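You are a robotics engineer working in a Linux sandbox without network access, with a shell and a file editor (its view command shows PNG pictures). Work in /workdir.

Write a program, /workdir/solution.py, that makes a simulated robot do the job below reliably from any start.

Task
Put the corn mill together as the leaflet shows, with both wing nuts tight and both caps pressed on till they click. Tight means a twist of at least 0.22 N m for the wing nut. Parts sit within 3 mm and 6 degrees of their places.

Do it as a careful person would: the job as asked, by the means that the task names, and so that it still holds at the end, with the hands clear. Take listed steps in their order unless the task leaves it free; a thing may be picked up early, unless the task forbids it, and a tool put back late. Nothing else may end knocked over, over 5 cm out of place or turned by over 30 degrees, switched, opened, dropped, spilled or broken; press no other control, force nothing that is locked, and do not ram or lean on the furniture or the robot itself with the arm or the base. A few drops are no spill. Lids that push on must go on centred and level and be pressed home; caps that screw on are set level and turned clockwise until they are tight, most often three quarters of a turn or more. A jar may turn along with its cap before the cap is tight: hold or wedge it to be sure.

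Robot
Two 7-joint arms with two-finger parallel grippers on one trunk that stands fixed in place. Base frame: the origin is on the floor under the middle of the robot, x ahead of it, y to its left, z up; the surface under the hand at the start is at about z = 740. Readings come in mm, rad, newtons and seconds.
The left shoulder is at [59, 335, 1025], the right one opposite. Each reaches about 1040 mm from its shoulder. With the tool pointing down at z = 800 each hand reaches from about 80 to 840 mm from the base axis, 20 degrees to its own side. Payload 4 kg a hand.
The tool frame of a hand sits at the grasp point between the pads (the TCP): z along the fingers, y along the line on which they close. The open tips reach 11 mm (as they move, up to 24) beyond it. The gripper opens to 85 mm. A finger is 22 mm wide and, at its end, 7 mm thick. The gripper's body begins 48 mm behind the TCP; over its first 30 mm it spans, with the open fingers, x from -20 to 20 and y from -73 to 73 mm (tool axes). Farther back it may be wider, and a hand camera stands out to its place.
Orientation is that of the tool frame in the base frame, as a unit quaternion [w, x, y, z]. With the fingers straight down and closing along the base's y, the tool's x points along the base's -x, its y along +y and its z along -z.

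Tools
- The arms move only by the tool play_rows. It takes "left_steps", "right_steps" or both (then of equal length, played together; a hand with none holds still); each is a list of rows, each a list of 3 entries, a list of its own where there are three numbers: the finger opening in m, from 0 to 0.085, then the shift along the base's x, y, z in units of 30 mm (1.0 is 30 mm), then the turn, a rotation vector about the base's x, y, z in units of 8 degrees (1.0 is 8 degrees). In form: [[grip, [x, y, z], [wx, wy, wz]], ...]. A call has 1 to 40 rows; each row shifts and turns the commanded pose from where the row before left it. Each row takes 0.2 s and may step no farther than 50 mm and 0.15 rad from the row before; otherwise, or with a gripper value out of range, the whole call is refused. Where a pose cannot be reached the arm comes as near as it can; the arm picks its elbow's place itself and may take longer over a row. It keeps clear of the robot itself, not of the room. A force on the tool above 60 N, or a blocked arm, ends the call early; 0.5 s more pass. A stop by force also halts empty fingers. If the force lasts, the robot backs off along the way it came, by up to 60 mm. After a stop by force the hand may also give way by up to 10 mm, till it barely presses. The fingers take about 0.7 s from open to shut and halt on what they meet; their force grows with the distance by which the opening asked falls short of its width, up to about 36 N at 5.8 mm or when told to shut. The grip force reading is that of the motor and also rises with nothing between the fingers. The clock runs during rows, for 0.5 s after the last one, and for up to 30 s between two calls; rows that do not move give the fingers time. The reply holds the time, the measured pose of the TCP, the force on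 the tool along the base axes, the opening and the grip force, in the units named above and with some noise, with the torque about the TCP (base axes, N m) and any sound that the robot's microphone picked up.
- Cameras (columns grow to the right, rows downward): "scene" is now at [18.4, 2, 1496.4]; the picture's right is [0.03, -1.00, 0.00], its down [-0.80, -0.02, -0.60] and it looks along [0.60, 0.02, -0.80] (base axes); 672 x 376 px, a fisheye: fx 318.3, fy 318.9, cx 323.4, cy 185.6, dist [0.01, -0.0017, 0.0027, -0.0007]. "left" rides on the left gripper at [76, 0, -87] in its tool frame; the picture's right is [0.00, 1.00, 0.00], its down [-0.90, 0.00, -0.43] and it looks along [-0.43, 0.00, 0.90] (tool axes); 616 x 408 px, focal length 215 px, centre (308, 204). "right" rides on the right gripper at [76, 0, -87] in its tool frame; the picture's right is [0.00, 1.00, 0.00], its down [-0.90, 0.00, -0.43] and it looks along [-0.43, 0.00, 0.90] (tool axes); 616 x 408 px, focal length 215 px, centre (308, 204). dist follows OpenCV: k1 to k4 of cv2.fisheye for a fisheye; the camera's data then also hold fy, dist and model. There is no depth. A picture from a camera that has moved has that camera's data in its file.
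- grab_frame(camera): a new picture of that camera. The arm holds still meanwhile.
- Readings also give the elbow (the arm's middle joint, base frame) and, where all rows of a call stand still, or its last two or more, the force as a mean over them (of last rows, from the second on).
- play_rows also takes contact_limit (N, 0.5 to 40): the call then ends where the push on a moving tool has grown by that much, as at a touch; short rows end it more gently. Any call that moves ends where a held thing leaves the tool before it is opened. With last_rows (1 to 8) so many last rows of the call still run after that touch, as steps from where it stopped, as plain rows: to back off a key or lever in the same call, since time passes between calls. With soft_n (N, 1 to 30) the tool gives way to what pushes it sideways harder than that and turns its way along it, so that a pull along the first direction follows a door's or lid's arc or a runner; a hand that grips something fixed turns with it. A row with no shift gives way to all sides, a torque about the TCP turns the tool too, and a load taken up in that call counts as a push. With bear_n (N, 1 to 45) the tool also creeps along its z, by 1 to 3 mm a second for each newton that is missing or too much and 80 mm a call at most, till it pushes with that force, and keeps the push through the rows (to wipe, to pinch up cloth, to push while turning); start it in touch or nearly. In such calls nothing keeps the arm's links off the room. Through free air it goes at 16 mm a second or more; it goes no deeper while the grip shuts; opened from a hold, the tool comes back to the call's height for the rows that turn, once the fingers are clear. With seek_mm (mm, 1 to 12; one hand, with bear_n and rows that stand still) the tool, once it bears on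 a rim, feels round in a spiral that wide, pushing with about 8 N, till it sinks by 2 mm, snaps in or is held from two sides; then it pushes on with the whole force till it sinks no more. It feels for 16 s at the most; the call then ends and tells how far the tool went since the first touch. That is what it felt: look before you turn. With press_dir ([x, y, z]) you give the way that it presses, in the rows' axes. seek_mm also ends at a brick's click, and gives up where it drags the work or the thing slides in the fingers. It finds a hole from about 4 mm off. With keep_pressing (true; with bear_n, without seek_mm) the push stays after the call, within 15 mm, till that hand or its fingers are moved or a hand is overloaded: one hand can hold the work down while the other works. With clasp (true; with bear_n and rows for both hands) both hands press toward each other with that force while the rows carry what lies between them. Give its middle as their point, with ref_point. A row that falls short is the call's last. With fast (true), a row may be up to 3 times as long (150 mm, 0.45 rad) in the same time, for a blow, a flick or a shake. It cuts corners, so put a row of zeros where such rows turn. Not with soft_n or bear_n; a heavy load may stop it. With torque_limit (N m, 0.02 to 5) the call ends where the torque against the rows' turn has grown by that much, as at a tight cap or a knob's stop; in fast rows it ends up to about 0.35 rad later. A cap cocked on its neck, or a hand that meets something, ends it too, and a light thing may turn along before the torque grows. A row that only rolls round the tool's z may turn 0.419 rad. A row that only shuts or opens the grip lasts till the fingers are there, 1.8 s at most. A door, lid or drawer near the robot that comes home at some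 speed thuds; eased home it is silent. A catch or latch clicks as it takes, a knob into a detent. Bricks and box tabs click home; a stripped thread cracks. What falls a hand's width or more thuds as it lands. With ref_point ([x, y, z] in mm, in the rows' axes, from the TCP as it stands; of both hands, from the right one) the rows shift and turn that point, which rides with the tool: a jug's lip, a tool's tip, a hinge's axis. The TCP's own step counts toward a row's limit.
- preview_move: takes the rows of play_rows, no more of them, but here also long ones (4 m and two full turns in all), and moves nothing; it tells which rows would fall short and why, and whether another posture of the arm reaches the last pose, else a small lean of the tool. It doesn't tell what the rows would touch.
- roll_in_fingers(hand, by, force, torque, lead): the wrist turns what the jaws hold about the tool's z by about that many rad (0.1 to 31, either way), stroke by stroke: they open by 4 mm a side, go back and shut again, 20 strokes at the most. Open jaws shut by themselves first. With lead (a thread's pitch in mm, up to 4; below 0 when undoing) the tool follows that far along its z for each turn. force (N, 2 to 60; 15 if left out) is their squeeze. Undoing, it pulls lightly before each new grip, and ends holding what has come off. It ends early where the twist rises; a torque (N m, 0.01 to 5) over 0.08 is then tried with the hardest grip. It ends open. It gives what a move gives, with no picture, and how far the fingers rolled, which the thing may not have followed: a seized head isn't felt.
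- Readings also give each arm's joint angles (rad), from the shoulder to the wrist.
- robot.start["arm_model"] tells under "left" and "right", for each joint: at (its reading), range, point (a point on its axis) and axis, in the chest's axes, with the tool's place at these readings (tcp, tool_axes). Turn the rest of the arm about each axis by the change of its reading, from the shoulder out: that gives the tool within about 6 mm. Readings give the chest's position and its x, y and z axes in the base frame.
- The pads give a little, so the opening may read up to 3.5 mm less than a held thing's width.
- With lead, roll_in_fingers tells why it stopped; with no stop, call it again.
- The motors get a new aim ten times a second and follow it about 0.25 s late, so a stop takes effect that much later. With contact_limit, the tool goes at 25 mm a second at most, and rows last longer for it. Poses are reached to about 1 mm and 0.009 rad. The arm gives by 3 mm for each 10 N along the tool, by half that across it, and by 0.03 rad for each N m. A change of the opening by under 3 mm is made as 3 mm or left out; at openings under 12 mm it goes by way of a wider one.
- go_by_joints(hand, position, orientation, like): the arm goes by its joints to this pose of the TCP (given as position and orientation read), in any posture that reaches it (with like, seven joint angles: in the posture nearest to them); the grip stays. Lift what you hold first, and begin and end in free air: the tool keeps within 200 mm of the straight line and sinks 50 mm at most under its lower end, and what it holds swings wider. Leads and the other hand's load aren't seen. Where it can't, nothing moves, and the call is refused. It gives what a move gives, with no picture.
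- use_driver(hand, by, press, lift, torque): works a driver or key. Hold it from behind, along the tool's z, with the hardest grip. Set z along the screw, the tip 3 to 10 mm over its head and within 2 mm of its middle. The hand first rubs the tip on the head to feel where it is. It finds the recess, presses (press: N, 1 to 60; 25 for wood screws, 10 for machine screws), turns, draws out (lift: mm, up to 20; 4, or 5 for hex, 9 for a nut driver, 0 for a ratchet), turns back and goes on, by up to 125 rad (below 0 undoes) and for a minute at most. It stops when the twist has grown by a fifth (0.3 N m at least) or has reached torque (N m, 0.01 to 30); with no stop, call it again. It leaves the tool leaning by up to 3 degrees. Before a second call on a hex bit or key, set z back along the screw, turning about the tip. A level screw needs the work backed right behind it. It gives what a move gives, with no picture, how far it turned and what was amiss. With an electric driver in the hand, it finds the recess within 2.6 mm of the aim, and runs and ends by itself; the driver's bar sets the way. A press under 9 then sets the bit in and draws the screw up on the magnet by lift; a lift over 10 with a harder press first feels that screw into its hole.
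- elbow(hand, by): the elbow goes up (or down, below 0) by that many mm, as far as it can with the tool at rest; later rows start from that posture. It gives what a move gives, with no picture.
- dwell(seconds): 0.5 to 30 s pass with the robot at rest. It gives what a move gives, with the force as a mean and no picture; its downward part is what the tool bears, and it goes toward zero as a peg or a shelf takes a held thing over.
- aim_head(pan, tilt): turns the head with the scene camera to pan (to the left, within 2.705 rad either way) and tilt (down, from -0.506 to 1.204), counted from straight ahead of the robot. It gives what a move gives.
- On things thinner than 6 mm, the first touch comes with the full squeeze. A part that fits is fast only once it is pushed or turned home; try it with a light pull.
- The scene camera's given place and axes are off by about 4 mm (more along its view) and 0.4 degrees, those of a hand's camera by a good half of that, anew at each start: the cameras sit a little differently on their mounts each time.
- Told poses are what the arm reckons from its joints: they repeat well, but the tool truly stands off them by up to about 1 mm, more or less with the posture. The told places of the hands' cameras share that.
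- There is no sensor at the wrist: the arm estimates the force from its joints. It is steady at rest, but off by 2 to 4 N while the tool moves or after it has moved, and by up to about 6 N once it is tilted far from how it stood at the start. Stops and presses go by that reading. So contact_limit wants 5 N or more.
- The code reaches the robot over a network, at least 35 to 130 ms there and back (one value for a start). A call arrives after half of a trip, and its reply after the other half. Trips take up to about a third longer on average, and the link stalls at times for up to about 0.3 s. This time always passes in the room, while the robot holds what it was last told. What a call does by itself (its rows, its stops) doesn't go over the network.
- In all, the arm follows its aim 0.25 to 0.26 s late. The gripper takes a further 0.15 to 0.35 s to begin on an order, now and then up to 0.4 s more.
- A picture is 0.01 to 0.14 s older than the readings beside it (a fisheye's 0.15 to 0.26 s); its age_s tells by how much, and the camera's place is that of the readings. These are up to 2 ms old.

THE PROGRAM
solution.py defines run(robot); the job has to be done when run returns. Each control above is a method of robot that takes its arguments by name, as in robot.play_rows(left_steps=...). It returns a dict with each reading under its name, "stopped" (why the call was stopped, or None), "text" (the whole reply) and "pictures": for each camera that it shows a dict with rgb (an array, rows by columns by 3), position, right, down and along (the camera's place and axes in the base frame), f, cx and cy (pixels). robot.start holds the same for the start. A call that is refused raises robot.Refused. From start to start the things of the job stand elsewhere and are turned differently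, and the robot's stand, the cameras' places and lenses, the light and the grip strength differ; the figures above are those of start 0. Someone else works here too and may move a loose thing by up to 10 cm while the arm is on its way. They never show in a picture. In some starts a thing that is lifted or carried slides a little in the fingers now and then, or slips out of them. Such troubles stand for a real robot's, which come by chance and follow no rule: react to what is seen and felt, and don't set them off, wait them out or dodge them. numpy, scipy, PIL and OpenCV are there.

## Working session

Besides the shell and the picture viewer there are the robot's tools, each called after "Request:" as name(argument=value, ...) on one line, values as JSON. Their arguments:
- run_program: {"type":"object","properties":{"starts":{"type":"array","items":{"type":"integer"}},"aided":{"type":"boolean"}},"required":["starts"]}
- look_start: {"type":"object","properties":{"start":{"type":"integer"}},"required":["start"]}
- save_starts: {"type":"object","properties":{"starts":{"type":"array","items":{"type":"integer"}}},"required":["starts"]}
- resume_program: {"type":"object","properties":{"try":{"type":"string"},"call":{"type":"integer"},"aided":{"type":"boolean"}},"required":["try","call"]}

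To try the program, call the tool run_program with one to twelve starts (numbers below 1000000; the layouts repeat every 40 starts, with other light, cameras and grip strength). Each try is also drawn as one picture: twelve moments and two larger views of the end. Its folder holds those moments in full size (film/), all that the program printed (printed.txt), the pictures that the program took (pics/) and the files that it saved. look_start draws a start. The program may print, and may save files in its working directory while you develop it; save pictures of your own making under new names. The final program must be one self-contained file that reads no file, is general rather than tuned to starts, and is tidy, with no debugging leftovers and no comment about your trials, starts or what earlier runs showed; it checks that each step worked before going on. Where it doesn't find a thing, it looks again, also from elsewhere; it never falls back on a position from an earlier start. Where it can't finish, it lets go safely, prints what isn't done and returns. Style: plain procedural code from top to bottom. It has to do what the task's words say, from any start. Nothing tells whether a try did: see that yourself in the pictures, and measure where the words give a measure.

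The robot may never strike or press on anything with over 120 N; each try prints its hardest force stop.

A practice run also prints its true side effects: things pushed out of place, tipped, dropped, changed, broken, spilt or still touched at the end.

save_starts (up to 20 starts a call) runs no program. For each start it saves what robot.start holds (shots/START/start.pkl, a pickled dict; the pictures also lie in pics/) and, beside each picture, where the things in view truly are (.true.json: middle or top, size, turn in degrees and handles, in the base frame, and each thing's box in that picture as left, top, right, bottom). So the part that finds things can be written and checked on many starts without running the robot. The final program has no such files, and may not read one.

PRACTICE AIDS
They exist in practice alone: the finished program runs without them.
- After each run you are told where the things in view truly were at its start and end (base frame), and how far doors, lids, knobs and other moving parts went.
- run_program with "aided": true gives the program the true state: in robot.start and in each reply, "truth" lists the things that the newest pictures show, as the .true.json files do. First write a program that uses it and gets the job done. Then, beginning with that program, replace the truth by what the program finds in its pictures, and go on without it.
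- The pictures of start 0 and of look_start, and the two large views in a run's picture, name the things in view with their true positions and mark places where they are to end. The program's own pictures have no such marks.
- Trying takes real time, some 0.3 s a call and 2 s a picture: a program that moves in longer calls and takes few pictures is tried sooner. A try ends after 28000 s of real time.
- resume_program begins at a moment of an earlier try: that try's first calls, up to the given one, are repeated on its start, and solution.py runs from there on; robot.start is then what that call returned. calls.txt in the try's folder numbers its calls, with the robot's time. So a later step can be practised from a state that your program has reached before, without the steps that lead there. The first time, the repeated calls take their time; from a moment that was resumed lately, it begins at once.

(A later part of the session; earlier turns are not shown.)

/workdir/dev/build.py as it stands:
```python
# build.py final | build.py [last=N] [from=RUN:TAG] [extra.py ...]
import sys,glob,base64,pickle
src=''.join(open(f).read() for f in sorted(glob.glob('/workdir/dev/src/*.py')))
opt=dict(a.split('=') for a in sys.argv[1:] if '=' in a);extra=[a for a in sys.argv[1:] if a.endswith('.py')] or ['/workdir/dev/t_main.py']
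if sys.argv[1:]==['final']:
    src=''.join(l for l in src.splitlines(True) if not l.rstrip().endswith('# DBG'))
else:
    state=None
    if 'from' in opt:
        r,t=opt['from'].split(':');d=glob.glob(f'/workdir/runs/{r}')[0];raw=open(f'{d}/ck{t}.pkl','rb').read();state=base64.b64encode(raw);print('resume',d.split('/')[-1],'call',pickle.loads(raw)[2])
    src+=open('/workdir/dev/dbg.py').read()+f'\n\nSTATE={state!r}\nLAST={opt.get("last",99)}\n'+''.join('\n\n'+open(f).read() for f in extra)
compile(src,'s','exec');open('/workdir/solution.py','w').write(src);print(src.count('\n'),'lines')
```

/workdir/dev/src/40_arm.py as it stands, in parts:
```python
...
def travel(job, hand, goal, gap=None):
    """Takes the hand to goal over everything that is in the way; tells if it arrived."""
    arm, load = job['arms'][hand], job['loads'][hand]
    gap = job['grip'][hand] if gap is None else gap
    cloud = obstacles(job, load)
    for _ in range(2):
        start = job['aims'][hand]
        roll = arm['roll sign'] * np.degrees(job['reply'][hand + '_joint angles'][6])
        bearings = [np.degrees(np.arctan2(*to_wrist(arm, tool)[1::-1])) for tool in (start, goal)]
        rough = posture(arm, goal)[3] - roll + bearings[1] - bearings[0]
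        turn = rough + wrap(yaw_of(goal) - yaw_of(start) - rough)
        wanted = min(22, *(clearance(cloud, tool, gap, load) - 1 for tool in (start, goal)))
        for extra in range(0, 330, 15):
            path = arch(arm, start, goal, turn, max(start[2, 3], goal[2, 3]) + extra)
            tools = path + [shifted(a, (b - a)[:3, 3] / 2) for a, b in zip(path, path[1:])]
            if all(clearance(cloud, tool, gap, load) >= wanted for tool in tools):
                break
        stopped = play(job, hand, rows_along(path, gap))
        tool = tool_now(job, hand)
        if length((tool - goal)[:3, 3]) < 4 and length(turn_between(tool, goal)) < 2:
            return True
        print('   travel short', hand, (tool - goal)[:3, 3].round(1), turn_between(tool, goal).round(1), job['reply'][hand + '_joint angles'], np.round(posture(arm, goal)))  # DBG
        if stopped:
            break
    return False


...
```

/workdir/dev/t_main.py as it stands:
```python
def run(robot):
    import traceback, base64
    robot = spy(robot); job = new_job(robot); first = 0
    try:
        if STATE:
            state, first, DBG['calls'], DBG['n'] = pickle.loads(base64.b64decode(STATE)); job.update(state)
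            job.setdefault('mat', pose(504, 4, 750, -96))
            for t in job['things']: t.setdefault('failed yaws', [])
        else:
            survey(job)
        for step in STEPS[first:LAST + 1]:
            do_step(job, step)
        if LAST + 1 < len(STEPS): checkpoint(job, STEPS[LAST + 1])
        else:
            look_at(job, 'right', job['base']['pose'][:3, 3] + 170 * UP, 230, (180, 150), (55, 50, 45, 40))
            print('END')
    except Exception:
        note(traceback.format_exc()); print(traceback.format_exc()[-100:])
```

```bash
cd /workdir/dev; head -1 ../runs/020_start6/log.txt; python3 build.py
```

```text
[('OPENBLAS_NUM_THREADS', '1'), ('OMP_NUM_THREADS', '1')]
1733 lines
```

Request:
run_program(starts=[0,2,3,4,5,7,8,9,13,19], aided=true)

```text
start 0: the program ran to its end; ended at 663 s after 399 calls; force stops 0; side effects: none; picture: runs/021_start0/film.png
truly, at the start (base frame, mm): corn mill base middle [671.0, 63.0, 832.0], turned -86.0 degrees; masa pan middle [670.0, 478.0, 768.0], turned 22.0 degrees; furrowed bed stone middle [695.0, 262.0, 769.0], turned -86.0 degrees; bronze bush middle [577.0, 116.0, 760.0], turned 92.0 degrees; bronze bush middle [574.0, 76.0, 760.0], turned 81.0 degrees; steel spindle middle [733.0, -103.0, 822.0], turned -86.0 degrees; runner stone middle [502.0, 435.0, 769.0], turned 15.0 degrees; feed worm middle [561.0, 176.0, 765.0], turned -114.0 degrees; corn hopper middle [480.0, 277.0, 780.0], turned -142.0 degrees; spacer tube middle [737.0, -163.0, 811.0], turned -86.0 degrees; spacer tube middle [740.0, -218.0, 811.0], turned -86.0 degrees; bridge bar middle [503.0, 31.0, 762.0], turned -86.0 degrees; washer middle [515.0, -148.0, 758.0], turned -86.0 degrees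; washer middle [518.0, -198.0, 758.0], turned -86.0 degrees; crank arm middle [658.0, -192.0, 788.0], turned -86.0 degrees; wooden crank grip middle [736.0, -309.0, 772.0], turned 32.0 degrees
truly, at the end (base frame, mm): corn mill base middle [671.0, 63.0, 832.0], turned -86.0 degrees; masa pan middle [671.0, 62.0, 784.0], turned 21.0 degrees; furrowed bed stone middle [671.0, 63.0, 793.0], turned -87.0 degrees; bronze bush middle [672.0, 62.0, 896.0], turned 118.0 degrees; bronze bush middle [671.0, 63.0, 810.0], turned 16.0 degrees; steel spindle middle [672.0, 62.0, 870.0], turned -86.0 degrees; runner stone middle [672.0, 62.0, 817.0], turned -176.0 degrees; feed worm middle [671.0, 62.0, 853.0], turned 153.0 degrees; corn hopper middle [672.0, 62.0, 852.0], turned -126.0 degrees; spacer tube middle [677.0, -35.0, 827.0], turned -77.0 degrees; spacer tube middle [664.0, 161.0, 827.0], turned -127.0 degrees; bridge bar middle [672.0, 63.0, 893.0], turned -86.0 degrees; washer middle [665.0, 161.0, 899.0], turned -71.0 degrees; washer middle [515.0, -185.0, 751.0], turned -150.0 degrees; crank arm middle [658.0, -191.0, 788.0], turned -86.0 degrees; wooden crank grip middle [736.0, -308.0, 772.0], turned 32.0 degrees
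   travel short left [-32.3  32.2 216.8] [-2.9  8.3 21.6] [-0.194, 0.668, -0.082, 0.794, 0.049, 2.051, -0.012] [90.  1. 96. 26.]
   travel short left [-31.2  31.  217.5] [-3.2  8.7 20.8] [-0.195, 0.663, -0.08, 0.798, 0.04, 2.044, -0.026] [90.  1. 96. 26.]
   travel short left [  6.4 -32.  278.9] [-3.2  8.6 20.8] [-0.201, 0.665, -0.077, 0.792, 0.035, 2.049, -0.037] [121.   5.  86.  20.]
   travel short left [  5.9 -30.6 279.5] [-3.4  8.6 19.5] [-0.223, 0.665, -0.119, 0.791, 0.049, 2.049, -0.068] [121.   5.  86.  20.]
runner stone: the runner stone slipped out of the fingers
washer: the washer could not be picked up
washer: the washer could not be picked up
washer: the washer could not be picked up
le(f'the {step.kind} could not be picked up')
<run_path>.Trouble: the washer could not be picked up

start 2: the program ran to its end; ended at 644 s after 352 calls; force stops 0; side effects: mill nut1 is still touched; picture: runs/021_start2/film.png
truly, at the start (base frame, mm): corn mill base middle [519.0, 127.0, 832.0], turned -85.0 degrees; masa pan middle [533.0, 506.0, 768.0], turned -87.0 degrees; furrowed bed stone middle [513.0, 329.0, 769.0], turned 123.0 degrees; bronze bush middle [402.0, 202.0, 760.0], turned -85.0 degrees; bronze bush middle [406.0, 152.0, 760.0], turned -85.0 degrees; steel spindle middle [583.0, -39.0, 822.0], turned -85.0 degrees; runner stone middle [321.0, 499.0, 769.0], turned -145.0 degrees; feed worm middle [403.0, 75.0, 765.0], turned 31.0 degrees; corn hopper middle [343.0, 321.0, 780.0], turned -120.0 degrees; spacer tube middle [588.0, -98.0, 811.0], turned -85.0 degrees; spacer tube middle [593.0, -153.0, 811.0], turned -85.0 degrees; bridge bar middle [351.0, 92.0, 762.0], turned -85.0 degrees; washer middle [366.0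, -87.0, 758.0], turned -85.0 degrees; washer middle [370.0, -137.0, 758.0], turned -85.0 degrees; crank arm middle [510.0, -128.0, 788.0], turned -85.0 degrees; wooden crank grip middle [626.0, -236.0, 772.0], turned 94.0 degrees
truly, at the end (base frame, mm): corn mill base middle [519.0, 127.0, 832.0], turned -85.0 degrees; masa pan middle [519.0, 127.0, 784.0], turned -85.0 degrees; furrowed bed stone middle [519.0, 126.0, 793.0], turned 94.0 degrees; runner stone middle [520.0, 127.0, 817.0], turned 4.0 degrees; feed worm middle [520.0, 127.0, 852.0], turned -11.0 degrees; corn hopper middle [520.0, 127.0, 852.0], turned -155.0 degrees; crank arm middle [510.0, -128.0, 788.0], turned -85.0 degrees; wooden crank grip middle [626.0, -236.0, 772.0], turned 94.0 degrees; wing nut middle [560.0, -273.0, 760.0], turned -105.0 degrees; wing nut middle [474.0, -267.0, 837.0], turned 80.0 degrees; blue grip cap middle [360.0, -236.0, 758.0], turned -175.0 degrees; cream drying board middle [459.0, 122.0, 753.0], turned -85.0 degrees
runner stone: the runner stone slipped out of the fingers
   travel short left [-24.6   5.3  59.6] [ 0.  -0.   0.5] [0.679, 1.178, -0.956, 0.73, 0.773, 1.347, 0.506] [ 37.   7.  69. -45.]
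   travel short left [-23.7   5.5  60.3] [0.  0.2 0.5] [0.677, 1.176, -0.955, 0.731, 0.773, 1.346, 0.506] [ 37.   7.  69. -45.]
   travel short left [ -38.  -492.  -115.1] [ 0.  -0.  -0.7] [0.7, 1.243, -0.941, 0.611, 0.782, 1.368, 0.559] [209.   3.  65. -85.]
   travel short left [ -37.9 -491.9 -115. ] [-0.   0.  -0.6] [0.7, 1.243, -0.941, 0.613, 0.782, 1.367, 0.559] [209.   3.  65. -85.]
wing nut: the hand did not get over the mill
   travel short left [ 74.5 -12.8 -20.9] [-0.1  0.1 -0.4] [0.698, 1.243, -0.949, 0.614, 0.791, 1.367, 0.555] [ 80.   8.  65. -38.]
   travel short left [ 74.5 -12.8 -21.1] [-0.1 -0.  -0.3] [0.698, 1.243, -0.949, 0.614, 0.791, 1.367, 0.555] [ 80.   8.  65. -38.]
   travel short left [ -38.4 -492.3 -115. ] [-0.2  0.  -1.1] [0.703, 1.236, -0.916, 0.614, 0.756, 1.363, 0.572] [208.   3.  65. -87.]
   travel short left [ -38.1 -492.3 -114.9] [ 0.  -0.  -1.2] [0.702, 1.236, -0.916, 0.616, 0.756, 1.363, 0.572] [208.   3.  65. -87.]
wing nut: the hand did not get over the mill
   travel short left [ 74.6 -10.3 -16.9] [  -4.8  -30.5 -176.5] [0.698, 1.232, -0.922, 0.623, 0.761, 1.361, 0.569] [ 80.   8.  64. 143.]
   travel short left [ 74.6 -10.3 -17.1] [  -4.8  -30.5 -176.5] [0.698, 1.234, -0.922, 0.623, 0.761, 1.36, 0.569] [ 80.   8.  64. 143.]
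   travel short left [ 0.7  0.9 43. ] [  0.5  26.2 162.3] [0.833, 1.129, -0.354, 0.644, 0.267, 1.269, 0.429] [ 38.   7.  69. 135.]
   travel short left [ 0.7  0.9 42.9] [  0.6  26.3 162.4] [0.833, 1.131, -0.354, 0.644, 0.267, 1.269, 0.431] [ 38.   7.  69. 135.]
   travel short left [ -36.5 -489.9 -111.3] [-0.2 -0.5 -0.5] [0.929, 1.112, 0.099, 0.634, -0.234, 1.292, -2.238] [210.   3.  64.  94.]
   travel short left [ -36.4 -489.8 -111.9] [-0.2 -0.5 -0.5] [0.929, 1.112, 0.099, 0.635, -0.234, 1.29, -2.238] [210.   3.  64.  94.]
wing nut: the hand did not get over the mill
rouble('the hand did not get over the mill')
<run_path>.Trouble: the hand did not get over the mill

start 3: the program ran to its end; ended at 669 s after 347 calls; force stops 0; side effects: none; picture: runs/021_start3/film.png
truly, at the start (base frame, mm): corn mill base middle [642.0, 62.0, 832.0], turned -89.0 degrees; masa pan middle [718.0, 418.0, 768.0], turned 76.0 degrees; furrowed bed stone middle [677.0, 260.0, 769.0], turned -89.0 degrees; bronze bush middle [541.0, 155.0, 760.0], turned -40.0 degrees; bronze bush middle [532.0, 95.0, 760.0], turned -89.0 degrees; steel spindle middle [695.0, -107.0, 822.0], turned -89.0 degrees; runner stone middle [459.0, 429.0, 769.0], turned 77.0 degrees; feed worm middle [533.0, 40.0, 765.0], turned -89.0 degrees; corn hopper middle [481.0, 284.0, 780.0], turned -94.0 degrees; spacer tube middle [696.0, -167.0, 811.0], turned -89.0 degrees; spacer tube middle [697.0, -222.0, 811.0], turned -89.0 degrees; bridge bar middle [473.0, 39.0, 762.0], turned -89.0 degrees; washer middle [476.0, -141.0, 758.0], turned -89.0 degrees; washer middle [476.0, -191.0, 758.0], turned -89.0 degrees; crank arm middle [616.0, -191.0, 788.0], turned -89.0 degrees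; wooden crank grip middle [563.0, -307.0, 772.0], turned 81.0 degrees
truly, at the end (base frame, mm): corn mill base middle [643.0, 62.0, 832.0], turned -89.0 degrees; masa pan middle [642.0, 61.0, 784.0], turned 80.0 degrees; furrowed bed stone middle [643.0, 62.0, 793.0], turned 177.0 degrees; bronze bush middle [644.0, 62.0, 896.0], turned -8.0 degrees; bronze bush middle [642.0, 62.0, 810.0], turned -104.0 degrees; steel spindle middle [643.0, 62.0, 870.0], turned 180.0 degrees; runner stone middle [642.0, 62.0, 817.0], turned 179.0 degrees; feed worm middle [643.0, 62.0, 852.0], turned -105.0 degrees; corn hopper middle [643.0, 62.0, 852.0], turned -134.0 degrees; spacer tube middle [644.0, -36.0, 827.0], turned -88.0 degrees; spacer tube middle [641.0, 160.0, 827.0], turned -161.0 degrees; bridge bar middle [643.0, 62.0, 893.0], turned 91.0 degrees; washer middle [641.0, 160.0, 899.0], turned -73.0 degrees; washer middle [644.0, -36.0, 899.0], turned -103.0 degrees; crank arm middle [616.0, -191.0, 788.0], turned -89.0 degrees; wooden crank grip middle [563.0, -307.0, 772.0], turned 81.0 degrees
   travel short right [ -51.6 -159.7   73.6] [   1.5    0.7 -157.6] [0.251, 0.956, -0.269, 0.382, -0.031, 2.046, -0.813] [ 73.  28.  69. 130.]
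   travel short right [ -63.9 -157.6   73.8] [   2.6    1.2 -168.1] [0.255, 0.948, -0.403, 0.415, 0.113, 2.053, -0.681] [ 73.  28.  69. 130.]
spindle: the hand did not get over the mill
   travel short right [-128.6   13.   133.7] [  1.    2.1 -75.7] [0.253, 0.904, -0.34, 0.445, 0.049, 2.047, -0.71] [  57.    6.   77. -102.]
   travel short right [ -62.  -150.1   -6.9] [   2.7    2.2 -174.1] [0.239, 0.951, -0.38, 0.677, 0.113, 1.805, -0.572] [ 75.  29.  69. 130.]
   travel short left [-84.8 -15.7  -1.3] [   1.6   -0.2 -178.4] [0.764, 1.058, 0.464, 0.435, -0.002, 2.044, 0.871] [135.  15.  57. 114.]
   travel short left [-85.9 -14.7  -0.2] [   0.8   -0.9 -178.6] [0.759, 1.052, 0.459, 0.44, -0.007, 2.046, 0.876] [135.  15.  57. 114.]
worm: the hand did not get over the mill
wing nut: no hand can bring the wing nut to its place
wing nut: no hand can bring the wing nut to its place
wing nut: no hand can bring the wing nut to its place
ring the {step.kind} to its place')
<run_path>.Trouble: no hand can bring the wing nut to its place

start 4: the program ran to its end; ended at 1193 s after 449 calls; force stops 0; side effects: mill bridge is still touched; picture: runs/021_start4/film.png
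truly, at the start (base frame, mm): corn mill base middle [463.0, 149.0, 832.0], turned -87.0 degrees; masa pan middle [477.0, 553.0, 768.0], turned -90.0 degrees; furrowed bed stone middle [467.0, 337.0, 769.0], turned 88.0 degrees; bronze bush middle [349.0, 228.0, 760.0], turned -87.0 degrees; bronze bush middle [351.0, 178.0, 760.0], turned -87.0 degrees; steel spindle middle [522.0, -18.0, 822.0], turned -87.0 degrees; runner stone middle [247.0, 471.0, 769.0], turned -169.0 degrees; feed worm middle [354.0, 123.0, 765.0], turned -87.0 degrees; corn hopper middle [291.0, 331.0, 780.0], turned 60.0 degrees; spacer tube middle [525.0, -78.0, 811.0], turned -87.0 degrees; spacer tube middle [527.0, -133.0, 811.0], turned -87.0 degrees; bridge bar middle [294.0, 120.0, 762.0], turned -87.0 degrees; washer middle [303.0, -60.0, 758.0], turned -87.0 degrees; washer middle [306.0, -110.0, 758.0], turned -87.0 degrees; crank arm middle [446.0, -105.0, 788.0], turned -87.0 degrees; wooden crank grip middle [591.0, -180.0, 762.0], turned -48.0 degrees
truly, at the end (base frame, mm): corn mill base middle [463.0, 149.0, 832.0], turned -87.0 degrees; masa pan middle [464.0, 147.0, 784.0], turned -120.0 degrees; furrowed bed stone middle [464.0, 148.0, 793.0], turned 3.0 degrees; bronze bush middle [349.0, 228.0, 760.0], turned -87.0 degrees; steel spindle middle [473.0, 147.0, 870.0], turned -51.0 degrees; runner stone middle [467.0, 148.0, 817.0], turned 129.0 degrees; feed worm middle [471.0, 131.0, 851.0], turned -54.0 degrees; corn hopper middle [467.0, 147.0, 852.0], turned 106.0 degrees; spacer tube middle [469.0, 51.0, 827.0], turned -90.0 degrees; spacer tube middle [459.0, 246.0, 827.0], turned -67.0 degrees; bridge bar middle [466.0, 148.0, 946.0], turned -86.0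 degrees; washer middle [304.0, -60.0, 758.0], turned -87.0 degrees; washer middle [306.0, -110.0, 758.0], turned -87.0 degrees; crank arm middle [446.0, -106.0, 788.0], turned -87.0 degrees; wooden crank grip middle [591.0, -180.0, 762.0], turned -48.0 degrees; wing nut middle [523.0, -239.0, 760.0], turned 8.0 degrees
   travel short right [-204.    44.8    0.3] [ -0.8  -2.1 159.1] [0.969, 1.037, -0.419, 0.447, -0.021, 2.047, -0.822] [148.  44.  65. 100.]
   travel short right [-203.6   43.1   -1.3] [ -0.8  -2.1 158.2] [0.97, 1.038, -0.417, 0.449, -0.016, 2.051, -0.805] [148.  44.  65. 100.]
runner stone: the hand did not get over the mill
   travel short right [   3.8 -268.2  175.9] [   0.     2.  -100.9] [0.956, 1.038, -0.52, 0.429, 0.054, 2.051, -0.899] [  46.    2.   48. -148.]
   travel short left [  95.5 -432.5  -41.8] [-14.2 -27.  -44.7] [0.251, 0.766, -0.215, 0.827, -0.031, 2.049, -0.375] [180.  10.  86. -77.]
   travel short left [  95.4 -432.6  -39.6] [-14.2 -27.  -44.7] [0.253, 0.766, -0.213, 0.819, -0.031, 2.058, -0.377] [180.  10.  86. -77.]
worm: the worm does not go down
   travel short right [ 2.3 -0.1  4.1] [-0.5 -0.   0.1] [1.534, 0.714, 0.394, 1.798, 0.485, 0.515, 1.52] [262.  64.  49.  59.]
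   travel short right [ 77.5 -73.   90.1] [-0.   0.5 13.1] [1.377, 0.686, 0.155, 1.157, 0.436, 1.133, 1.801] [118.  48.  62.  92.]
   travel short right [ 77.7 -73.   90.2] [-0.   0.4 13.2] [1.375, 0.686, 0.154, 1.157, 0.435, 1.133, 1.801] [118.  48.  62.  92.]
   travel short right [  99.7 -144.9  150.2] [-0.   0.4 13.2] [1.375, 0.686, 0.154, 1.157, 0.435, 1.133, 1.801] [62. 46. 66. 94.]
   travel short right [  99.6 -144.9  150.2] [-0.   0.4 13.2] [1.375, 0.686, 0.154, 1.157, 0.435, 1.133, 1.801] [62. 46. 66. 94.]
   travel short right [ 48.  -99.4 107. ] [ -0.3   0.2 118.2] [0.85, 0.97, -1.255, 1.065, 1.428, 1.705, 1.438] [  78.   15.   60. -111.]
   travel short right [ 47.9 -99.4 107.3] [ -0.3   0.2 118.2] [0.85, 0.97, -1.255, 1.065, 1.428, 1.705, 1.438] [  78.   15.   60. -111.]
   travel short right [111.  -58.9 167.3] [ -0.3   0.2 118.2] [0.85, 0.97, -1.255, 1.065, 1.428, 1.705, 1.438] [ 156.   19.   41. -106.]
   travel short right [111.  -58.9 167.3] [ -0.3   0.2 118.2] [0.85, 0.97, -1.255, 1.065, 1.428, 1.705, 1.438] [ 156.   19.   41. -106.]
   travel short right [-165.   507.2 -210.2] [-21.  -39.4 143.3] [0.396, 1.438, -1.789, 1.815, 1.838, 1.375, 2.314] [180.  10.  86.  32.]
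hopper: the hopper does not go down
bridge: the bridge does not go down
bridge: the bridge does not go down
bridge: the bridge does not go down
 raise Trouble(f'the {step.kind} does not go down')
<run_path>.Trouble: the bridge does not go down

start 5: the program ran to its end; ended at 1222 s after 602 calls; force stops 0; side effects: none; picture: runs/021_start5/film.png
truly, at the start (base frame, mm): corn mill base middle [584.0, 99.0, 832.0], turned -90.0 degrees; masa pan middle [602.0, 503.0, 768.0], turned 44.0 degrees; furrowed bed stone middle [633.0, 287.0, 769.0], turned -9.0 degrees; bronze bush middle [477.0, 204.0, 760.0], turned -139.0 degrees; bronze bush middle [474.0, 134.0, 760.0], turned -90.0 degrees; steel spindle middle [634.0, -71.0, 822.0], turned -90.0 degrees; runner stone middle [411.0, 454.0, 769.0], turned 127.0 degrees; feed worm middle [474.0, 79.0, 765.0], turned -90.0 degrees; corn hopper middle [464.0, 289.0, 780.0], turned -90.0 degrees; spacer tube middle [634.0, -131.0, 811.0], turned -90.0 degrees; spacer tube middle [634.0, -186.0, 811.0], turned -90.0 degrees; bridge bar middle [414.0, 79.0, 762.0], turned -90.0 degrees; washer middle [414.0, -101.0, 758.0], turned -90.0 degrees; washer middle [414.0, -151.0, 758.0], turned -90.0 degrees; crank arm middle [493.0, -319.0, 788.0], turned -4.0 degrees; wooden crank grip middle [528.0, -269.0, 772.0], turned -107.0 degrees
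truly, at the end (base frame, mm): corn mill base middle [584.0, 99.0, 832.0], turned -90.0 degrees; masa pan middle [584.0, 100.0, 784.0], turned 46.0 degrees; furrowed bed stone middle [584.0, 99.0, 793.0], turned -93.0 degrees; bronze bush middle [583.0, 99.0, 896.0], turned -91.0 degrees; runner stone middle [584.0, 99.0, 817.0], turned -91.0 degrees; feed worm middle [583.0, 99.0, 852.0], turned -76.0 degrees; corn hopper middle [583.0, 99.0, 852.0], turned -137.0 degrees; spacer tube middle [584.0, 1.0, 827.0], turned -91.0 degrees; spacer tube middle [584.0, 197.0, 827.0], turned -106.0 degrees; bridge bar middle [584.0, 99.0, 893.0], turned -90.0 degrees; crank arm middle [583.0, 81.0, 948.0], turned -91.0 degrees; wooden crank grip middle [582.0, 9.0, 953.0], turned -121.0 degrees; wing nut middle [584.0, 1.0, 909.0], turned 178.0 degrees; wing nut middle [584.0, 197.0, 909.0], turned -156.0 degrees; black spindle cap middle [583.0, 99.0, 940.0], turned 62.0 degrees; blue grip cap middle [582.0, 9.0, 984.0], turned -108.0 degrees
END

start 7: the program ran to its end; ended at 1314 s after 640 calls; force stops 0; side effects: none; picture: runs/021_start7/film.png
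truly, at the start (base frame, mm): corn mill base middle [526.0, 87.0, 832.0], turned -94.0 degrees; masa pan middle [621.0, 442.0, 768.0], turned -70.0 degrees; furrowed bed stone middle [578.0, 281.0, 769.0], turned -94.0 degrees; bronze bush middle [422.0, 180.0, 760.0], turned -94.0 degrees; bronze bush middle [440.0, 139.0, 760.0], turned 18.0 degrees; steel spindle middle [563.0, -86.0, 822.0], turned -94.0 degrees; runner stone middle [393.0, 459.0, 769.0], turned -177.0 degrees; feed worm middle [414.0, 75.0, 765.0], turned -94.0 degrees; corn hopper middle [379.0, 288.0, 780.0], turned 53.0 degrees; spacer tube middle [558.0, -146.0, 811.0], turned -94.0 degrees; spacer tube middle [554.0, -201.0, 811.0], turned -94.0 degrees; bridge bar middle [355.0, 80.0, 762.0], turned -94.0 degrees; washer middle [341.0, -100.0, 758.0], turned -94.0 degrees; washer middle [337.0, -150.0, 758.0], turned -94.0 degrees; crank arm middle [444.0, -354.0, 788.0], turned -115.0 degrees; wooden crank grip middle [404.0, -239.0, 772.0], turned -63.0 degrees
truly, at the end (base frame, mm): corn mill base middle [524.0, 86.0, 832.0], turned -95.0 degrees; masa pan middle [525.0, 86.0, 784.0], turned -69.0 degrees; furrowed bed stone middle [524.0, 86.0, 793.0], turned -92.0 degrees; bronze bush middle [525.0, 87.0, 896.0], turned 26.0 degrees; steel spindle middle [525.0, 87.0, 870.0], turned -94.0 degrees; runner stone middle [525.0, 87.0, 817.0], turned -94.0 degrees; feed worm middle [525.0, 87.0, 852.0], turned 161.0 degrees; corn hopper middle [524.0, 87.0, 852.0], turned 68.0 degrees; spacer tube middle [515.0, -11.0, 827.0], turned -95.0 degrees; spacer tube middle [534.0, 184.0, 827.0], turned -109.0 degrees; bridge bar middle [524.0, 87.0, 893.0], turned -96.0 degrees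; crank arm middle [523.0, 69.0, 948.0], turned -94.0 degrees; wooden crank grip middle [518.0, -3.0, 953.0], turned -63.0 degrees; wing nut middle [515.0, -11.0, 909.0], turned -106.0 degrees; wing nut middle [534.0, 184.0, 909.0], turned -1.0 degrees; black spindle cap middle [525.0, 87.0, 940.0], turned 12.0 degrees
bush: the bush slipped out of the fingers
END

start 8: the program ran to its end; ended at 663 s after 392 calls; force stops 0; side effects: none; picture: runs/021_start8/film.png
truly, at the start (base frame, mm): corn mill base middle [604.0, 162.0, 832.0], turned 102.0 degrees; masa pan middle [558.0, 575.0, 768.0], turned -117.0 degrees; furrowed bed stone middle [572.0, 384.0, 769.0], turned -119.0 degrees; bronze bush middle [448.0, 238.0, 760.0], turned -87.0 degrees; bronze bush middle [451.0, 188.0, 760.0], turned -87.0 degrees; steel spindle middle [621.0, -8.0, 822.0], turned -87.0 degrees; runner stone middle [389.0, 481.0, 769.0], turned -87.0 degrees; feed worm middle [453.0, 113.0, 765.0], turned -113.0 degrees; corn hopper middle [359.0, 346.0, 780.0], turned -5.0 degrees; spacer tube middle [624.0, -68.0, 811.0], turned -87.0 degrees; spacer tube middle [627.0, -123.0, 811.0], turned -87.0 degrees; bridge bar middle [393.0, 130.0, 762.0], turned -87.0 degrees; washer middle [403.0, -49.0, 758.0], turned -87.0 degrees; washer middle [405.0, -99.0, 758.0], turned -87.0 degrees; crank arm middle [477.0, -253.0, 788.0], turned 94.0 degrees; wooden crank grip middle [561.0, -195.0, 772.0], turned 5.0 degrees
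truly, at the end (base frame, mm): corn mill base middle [604.0, 162.0, 832.0], turned 102.0 degrees; masa pan middle [604.0, 163.0, 784.0], turned -112.0 degrees; furrowed bed stone middle [604.0, 162.0, 793.0], turned -171.0 degrees; runner stone middle [604.0, 163.0, 817.0], turned 10.0 degrees; feed worm middle [604.0, 163.0, 853.0], turned 163.0 degrees; corn hopper middle [604.0, 164.0, 852.0], turned -21.0 degrees; spacer tube middle [625.0, 66.0, 827.0], turned -90.0 degrees; spacer tube middle [584.0, 257.0, 827.0], turned -94.0 degrees; bridge bar middle [604.0, 162.0, 893.0], turned -78.0 degrees; crank arm middle [477.0, -253.0, 788.0], turned 94.0 degrees; wooden crank grip middle [561.0, -195.0, 772.0], turned 5.0 degrees; wing nut middle [580.0, -244.0, 760.0], turned -146.0 degrees; wing nut middle [573.0, -140.0, 760.0], turned -34.0 degrees; black spindle cap middle [483.0, -9.0, 758.0], turned -179.0 degrees; blue grip cap middle [415.0, -134.0, 758.0], turned 50.0 degrees; cream drying board middle [502.0, 156.0, 753.0], turned -87.0 degrees
   travel short left [ 0.8  1.7 96.5] [-0.5 -0.   0.2] [1.066, 0.812, 0.251, 0.937, -0.178, 1.419, -0.909] [101.  15.  68.  67.]
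   travel short left [ 0.   0.6 94.3] [-0.   0.2  0.1] [1.068, 0.806, 0.25, 0.955, -0.18, 1.398, -0.908] [101.  15.  68.  67.]
wing nut: the wing nut could not be picked up
wing nut: the wing nut could not be picked up
wing nut: the wing nut could not be picked up
(f'the {step.kind} could not be picked up')
<run_path>.Trouble: the wing nut could not be picked up

start 9: the program ran to its end; ended at 708 s after 261 calls; force stops 0; side effects: mill worm is still touched; picture: runs/021_start9/film.png
truly, at the start (base frame, mm): corn mill base middle [483.0, 94.0, 832.0], turned -89.0 degrees; masa pan middle [547.0, 497.0, 768.0], turned 152.0 degrees; furrowed bed stone middle [519.0, 291.0, 769.0], turned -89.0 degrees; bronze bush middle [372.0, 178.0, 760.0], turned -89.0 degrees; bronze bush middle [426.0, 246.0, 760.0], turned -172.0 degrees; steel spindle middle [535.0, -75.0, 822.0], turned -89.0 degrees; runner stone middle [325.0, 466.0, 769.0], turned 10.0 degrees; feed worm middle [374.0, 73.0, 765.0], turned -89.0 degrees; corn hopper middle [318.0, 278.0, 780.0], turned -54.0 degrees; spacer tube middle [536.0, -135.0, 811.0], turned -89.0 degrees; spacer tube middle [537.0, -190.0, 811.0], turned -89.0 degrees; bridge bar middle [314.0, 72.0, 762.0], turned -89.0 degrees; crank arm middle [456.0, -159.0, 788.0], turned -89.0 degrees; wooden crank grip middle [567.0, -228.0, 772.0], turned -96.0 degrees; wing nut middle [403.0, -289.0, 760.0], turned 150.0 degrees; wing nut middle [501.0, -304.0, 760.0], turned 146.0 degrees
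truly, at the end (base frame, mm): corn mill base middle [483.0, 94.0, 832.0], turned -89.0 degrees; masa pan middle [484.0, 94.0, 784.0], turned 105.0 degrees; furrowed bed stone middle [484.0, 94.0, 793.0], turned -88.0 degrees; bronze bush middle [484.0, 93.0, 811.0], turned -118.0 degrees; bronze bush middle [426.0, 246.0, 760.0], turned -172.0 degrees; steel spindle middle [490.0, 85.0, 870.0], turned -89.0 degrees; runner stone middle [486.0, 90.0, 817.0], turned 1.0 degrees; feed worm middle [489.0, 83.0, 955.0], turned -88.0 degrees; corn hopper middle [318.0, 278.0, 780.0], turned -54.0 degrees; spacer tube middle [536.0, -135.0, 811.0], turned -89.0 degrees; spacer tube middle [537.0, -190.0, 811.0], turned -89.0 degrees; bridge bar middle [314.0, 72.0, 762.0], turned -89.0 degrees; washer middle [316.0, -108.0, 758.0], turned -89.0 degrees; washer middle [316.0, -158.0, 758.0], turned -89.0 degrees; crank arm middle [456.0, -159.0, 788.0], turned -89.0 degrees; wooden crank grip middle [567.0, -228.0, 772.0], turned -96.0 degrees
bed stone: the bed stone does not go down
worm: the worm does not go down
worm: the worm does not go down
worm: the worm does not go down
   raise Trouble(f'the {step.kind} does not go down')
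<run_path>.Trouble: the worm does not go down

start 13: the program ran to its end; ended at 966 s after 442 calls; force stops 0; side effects: none; picture: runs/021_start13/film.png
truly, at the start (base frame, mm): corn mill base middle [606.0, 47.0, 832.0], turned 93.0 degrees; masa pan middle [682.0, 447.0, 768.0], turned 52.0 degrees; furrowed bed stone middle [619.0, 259.0, 769.0], turned -92.0 degrees; bronze bush middle [504.0, 154.0, 760.0], turned -60.0 degrees; bronze bush middle [500.0, 216.0, 760.0], turned -52.0 degrees; steel spindle middle [619.0, -109.0, 822.0], turned -92.0 degrees; runner stone middle [501.0, 437.0, 769.0], turned -175.0 degrees; feed worm middle [463.0, 69.0, 765.0], turned 70.0 degrees; corn hopper middle [417.0, 297.0, 780.0], turned -176.0 degrees; spacer tube middle [618.0, -169.0, 811.0], turned -92.0 degrees; spacer tube middle [616.0, -224.0, 811.0], turned -92.0 degrees; bridge bar middle [405.0, 49.0, 762.0], turned -92.0 degrees; washer middle [399.0, -131.0, 758.0], turned -92.0 degrees; washer middle [397.0, -181.0, 758.0], turned -92.0 degrees; crank arm middle [537.0, -189.0, 788.0], turned -92.0 degrees; wooden crank grip middle [517.0, -314.0, 772.0], turned 144.0 degrees
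truly, at the end (base frame, mm): corn mill base middle [605.0, 47.0, 832.0], turned 93.0 degrees; masa pan middle [605.0, 46.0, 784.0], turned 63.0 degrees; furrowed bed stone middle [605.0, 47.0, 793.0], turned -89.0 degrees; bronze bush middle [605.0, 48.0, 896.0], turned -51.0 degrees; steel spindle middle [605.0, 48.0, 870.0], turned -89.0 degrees; runner stone middle [605.0, 48.0, 817.0], turned -89.0 degrees; feed worm middle [605.0, 48.0, 852.0], turned -164.0 degrees; corn hopper middle [604.0, 48.0, 852.0], turned -179.0 degrees; spacer tube middle [600.0, 145.0, 827.0], turned 31.0 degrees; spacer tube middle [611.0, -51.0, 827.0], turned -89.0 degrees; bridge bar middle [606.0, 47.0, 893.0], turned 93.0 degrees; crank arm middle [537.0, -189.0, 788.0], turned -92.0 degrees; wooden crank grip middle [517.0, -314.0, 772.0], turned 144.0 degrees; wing nut middle [369.0, -220.0, 760.0], turned 129.0 degrees; wing nut middle [600.0, 145.0, 909.0], turned 118.0 degrees; black spindle cap middle [472.0, -68.0, 758.0], turned 30.0 degrees
   travel short left [-36.  148.4   1.3] [   0.7   -0.4 -101.4] [0.449, 0.869, 0.051, 0.747, 0.281, 1.93, 0.696] [158.  45.  64. -99.]
worm: the worm sits badly in the fingers
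worm: the worm does not go down
rouble('a wing nut binds before it is down')
<run_path>.Trouble: a wing nut binds before it is down

start 19: the program ran to its end; ended at 534 s after 189 calls; force stops 0; side effects: none; picture: runs/021_start19/film.png
truly, at the start (base frame, mm): corn mill base middle [740.0, 79.0, 832.0], turned 78.0 degrees; masa pan middle [740.0, 459.0, 768.0], turned 136.0 degrees; furrowed bed stone middle [739.0, 273.0, 769.0], turned -94.0 degrees; bronze bush middle [600.0, 164.0, 760.0], turned 134.0 degrees; bronze bush middle [581.0, 121.0, 760.0], turned -94.0 degrees; steel spindle middle [727.0, -94.0, 822.0], turned -94.0 degrees; runner stone middle [556.0, 471.0, 769.0], turned -108.0 degrees; feed worm middle [577.0, 66.0, 765.0], turned -94.0 degrees; corn hopper middle [509.0, 282.0, 780.0], turned -12.0 degrees; spacer tube middle [723.0, -154.0, 811.0], turned -94.0 degrees; spacer tube middle [719.0, -209.0, 811.0], turned -94.0 degrees; bridge bar middle [517.0, 70.0, 762.0], turned -94.0 degrees; washer middle [505.0, -109.0, 758.0], turned -94.0 degrees; washer middle [502.0, -159.0, 758.0], turned -94.0 degrees; crank arm middle [641.0, -171.0, 788.0], turned -94.0 degrees; wooden crank grip middle [461.0, -312.0, 772.0], turned -128.0 degrees
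truly, at the end (base frame, mm): corn mill base middle [740.0, 79.0, 832.0], turned 78.0 degrees; masa pan middle [741.0, 79.0, 784.0], turned 146.0 degrees; furrowed bed stone middle [740.0, 79.0, 793.0], turned -104.0 degrees; bronze bush middle [740.0, 79.0, 810.0], turned -146.0 degrees; steel spindle middle [730.0, -131.0, 756.0], turned 156.0 degrees; runner stone middle [556.0, 471.0, 769.0], turned -108.0 degrees; corn hopper middle [509.0, 282.0, 780.0], turned -12.0 degrees; spacer tube middle [723.0, -154.0, 811.0], turned -94.0 degrees; spacer tube middle [719.0, -209.0, 811.0], turned -94.0 degrees; bridge bar middle [517.0, 70.0, 762.0], turned -94.0 degrees; washer middle [505.0, -109.0, 758.0], turned -94.0 degrees; crank arm middle [641.0, -171.0, 788.0], turned -94.0 degrees; wooden crank grip middle [461.0, -312.0, 772.0], turned -128.0 degrees; wing nut middle [735.0, -275.0, 760.0], turned 92.0 degrees; wing nut middle [627.0, -283.0, 760.0], turned 156.0 degrees; black spindle cap middle [767.0, -111.0, 758.0], turned 8.0 degrees
spindle: the spindle could not be picked up
spindle: the spindle does not go down
spindle: no hand can bring the spindle to its place
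bring the {step.kind} to its place')
<run_path>.Trouble: no hand can bring the spindle to its place
```

```bash
cd /workdir/dev; export OMP_NUM_THREADS=1; sed -i "s/print('   travel short'/note('   travel short'/" src/40_arm.py; cat > st <<'E'
#!/bin/bash
# st RUN STEP [lines] : log of one step
/workdir/dev/lg $1 | awk -v s=$2 '/^== step/{on=($3==s||$3==s"h")} on' | head -${3:-30} | cut -c1-${W:-150}
E
chmod +x st; ./st 021_start3 3 9; ./st 021_start4 3 22;  ./st 021_start4 4 26
```

```text
== step 3 spindle call 91 t 174.8
   plan spindle (3.078 (right 90 20 0 26.9))
   sight spindle [35] 1.3 [0.52] <695.7 -106.6 750.0 yaw 2.2> [0.33 0.11 0. ]
      free [-0.24 -0.59 2.07]
   sight spindle [35, 36] 1.32 [0.52 0.54] <695.5 -106.7 750.0 yaw 1.0> [-0.18 -0.08 0. ]
   gripped spindle 37 6.7 moved [-0.33 0.21 0. ] held [ 41.47 0.34 134.1 ] [ 42.37 0.25 133.93] 0.26
== step 3h spindle call 101 t 195.9
    #102 200.5 r  [ 586.1 -100.7 1054.7] yaw 156.3 F [ 0.2 0.4 -1.4] Tz -0.13 gap 6.7 | right hand out of reach, approached as far as the arm can: row
    #103 201.3 r  [ 584.4 -98.4 1053.8] yaw 158.7 F [ 0.4 0.4 -1.1] Tz -0.12 gap 6.7 | right hand out of reach, approached as far as the arm can: row 
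== step 3 spindle call 113 t 274.1
   plan spindle (1.716 (right 90 0 0 26.9))
   sight spindle [38] 1.1 [0.44] <521.3 -18.6 750.0 yaw 4.6> [ 0.13 -0.05 0. ]
      free [ 0.03 0.07 -0.08]
   sight spindle [38, 39] 1.19 [0.44 0.51] <521.6 -18.4 750.0 yaw 4.2> [0.22 0.2 0. ]
   gripped spindle 40 7.2 moved [-0.09 0.1 0. ] held [ 0.51 0.52 137.1 ] [ 0.19 0.55 137.29] 0.53
== step 3h spindle call 122 t 286.6
   load 41 slide 1.05 [-0.96 -0.29 -0.27] [ 0.1 -0.31 0.01] 0.37
   measured base 41 [ 0.08 -0.45 0. ] <462.8 148.4 750.0 yaw -87.1> 0.67
   measured bush 41 [-0.16 0.49 0. ] <0.0 0.7 50.0 yaw 54.8> 0.72
   lower 48 -> 48 [0.02 0.57]
   measured base 43 [ 0.24 -0.22 0. ] <463.1 148.2 750.0 yaw -87.2> 0.72
   measured bush 43 [0.07 0.36 0. ] <-0.3 0.8 50.0 yaw 54.8> 0.6
   measured spindle 43 [ 0.53 0.1 -0. ] <-0.3 1.0 48.0 yaw 90.5 tilt 0.1> 0.52
== step 4 runner stone call 131 t 297.9
   plan runner stone (5.531 (right 90 30 0 75))
   sight runner stone [44] 1.21 [0.79] <247.5 470.9 750.0 yaw 11.3> [0.08 0.63 0. ]
      free [-0.1 -0.17 0.38]
   sight runner stone [44, 45] 1.11 [0.79 0.64] <247.4 471.1 750.0 yaw 11.1> [-0.1 0.19 0. ]
   gripped runner stone 46 56.1 moved [-0.34 0.69 0. ] held [17.57 -0.09 45.63] [17.7 -0.07 45.48] 0.62
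== step 4h runner stone call 140 t 312.3
    #141 318.3 r  [ 251.4 196.2 1010.8] yaw -157.0 F [-0.2 1.8 -5.1] Tz 0.26 gap 56.1 | right hand out of reach, approached as far as the arm can: row
    #142 319.1 r  [ 252.8 192.4 1010.6] yaw -155.0 F [-0.5 1.2 -5.5] Tz 0.11 gap 56.1 | right hand out of reach, approached as far as the arm can: row
    #143 319.9 r  [ 253.2 190.7 1009. ] yaw -154.0 F [-0.4 1.2 -6.1] Tz 0.12 gap 56.1 | right hand out of reach, approached as far as the arm can: row
TROUBLE the hand did not get over the mill
    #145 321.2 r  [ 252.7 188.8 1019.9] yaw -154.1 F [-0.1 -0.5 -6.1] Tz 0.15 gap 56.1 | right hand out of reach, approached as far as the arm can: ro
    #146 322 r  [ 252.4 196.1 1019.2] yaw -157.7 F [ 0.7 -0.8 -6.5] Tz 0.05 gap 56.1 | right hand out of reach, approached as far as the arm can: row 
   plan runner stone (5.546 (left 270 30 0 75))
   sight runner stone [48] 1.13 [0.73] <247.7 471.5 750.0 yaw 11.8> [ 0.63 -0.3 0. ]
      free [ 0. -0.14 -0.14]
   sight runner stone [48, 49] 1.04 [0.73 0.61] <247.7 471.5 750.0 yaw 10.6> [0.03 0.01 0. ]
   gripped runner stone 50 56.1 moved [0.81 0.3 0. ] held [18.59 0.64 44.91] [18.54 0.65 45.3 ] 0.51
== step 4h runner stone call 160 t 358.3
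   load 51 slide 1.57 [ 1.05 -0.45 -0.35] [ 0.11 0.52 -0.48] 0.25
   measured base 51 [-0.1 -0.64 0. ] <463.0 147.5 750.0 yaw -87.2> 0.74
   measured spindle 51 [ 0.86 -1.69 -0.02] <-0.3 1.0 48.0 yaw 89.8 tilt 0.9> 0.4
    #165 376.1 l cont=9 [471.3 147.2 850.8] yaw 180.0 F [-0.6 1.5 -1.6] Tz -0.08 gap 55.5 | STOP12: force
   lower 48 -> 52.6 [ 1.08 -1.3 ]
    #166 377.5 l cont=9 [471.5 146.9 851. ] yaw 179.8 F [-0.2 1.5 -1.4] Tz -0.21 gap 55.5 | STOP4: force
   lower 48 -> 52.8 [ 1.28 -1.6 ]
```

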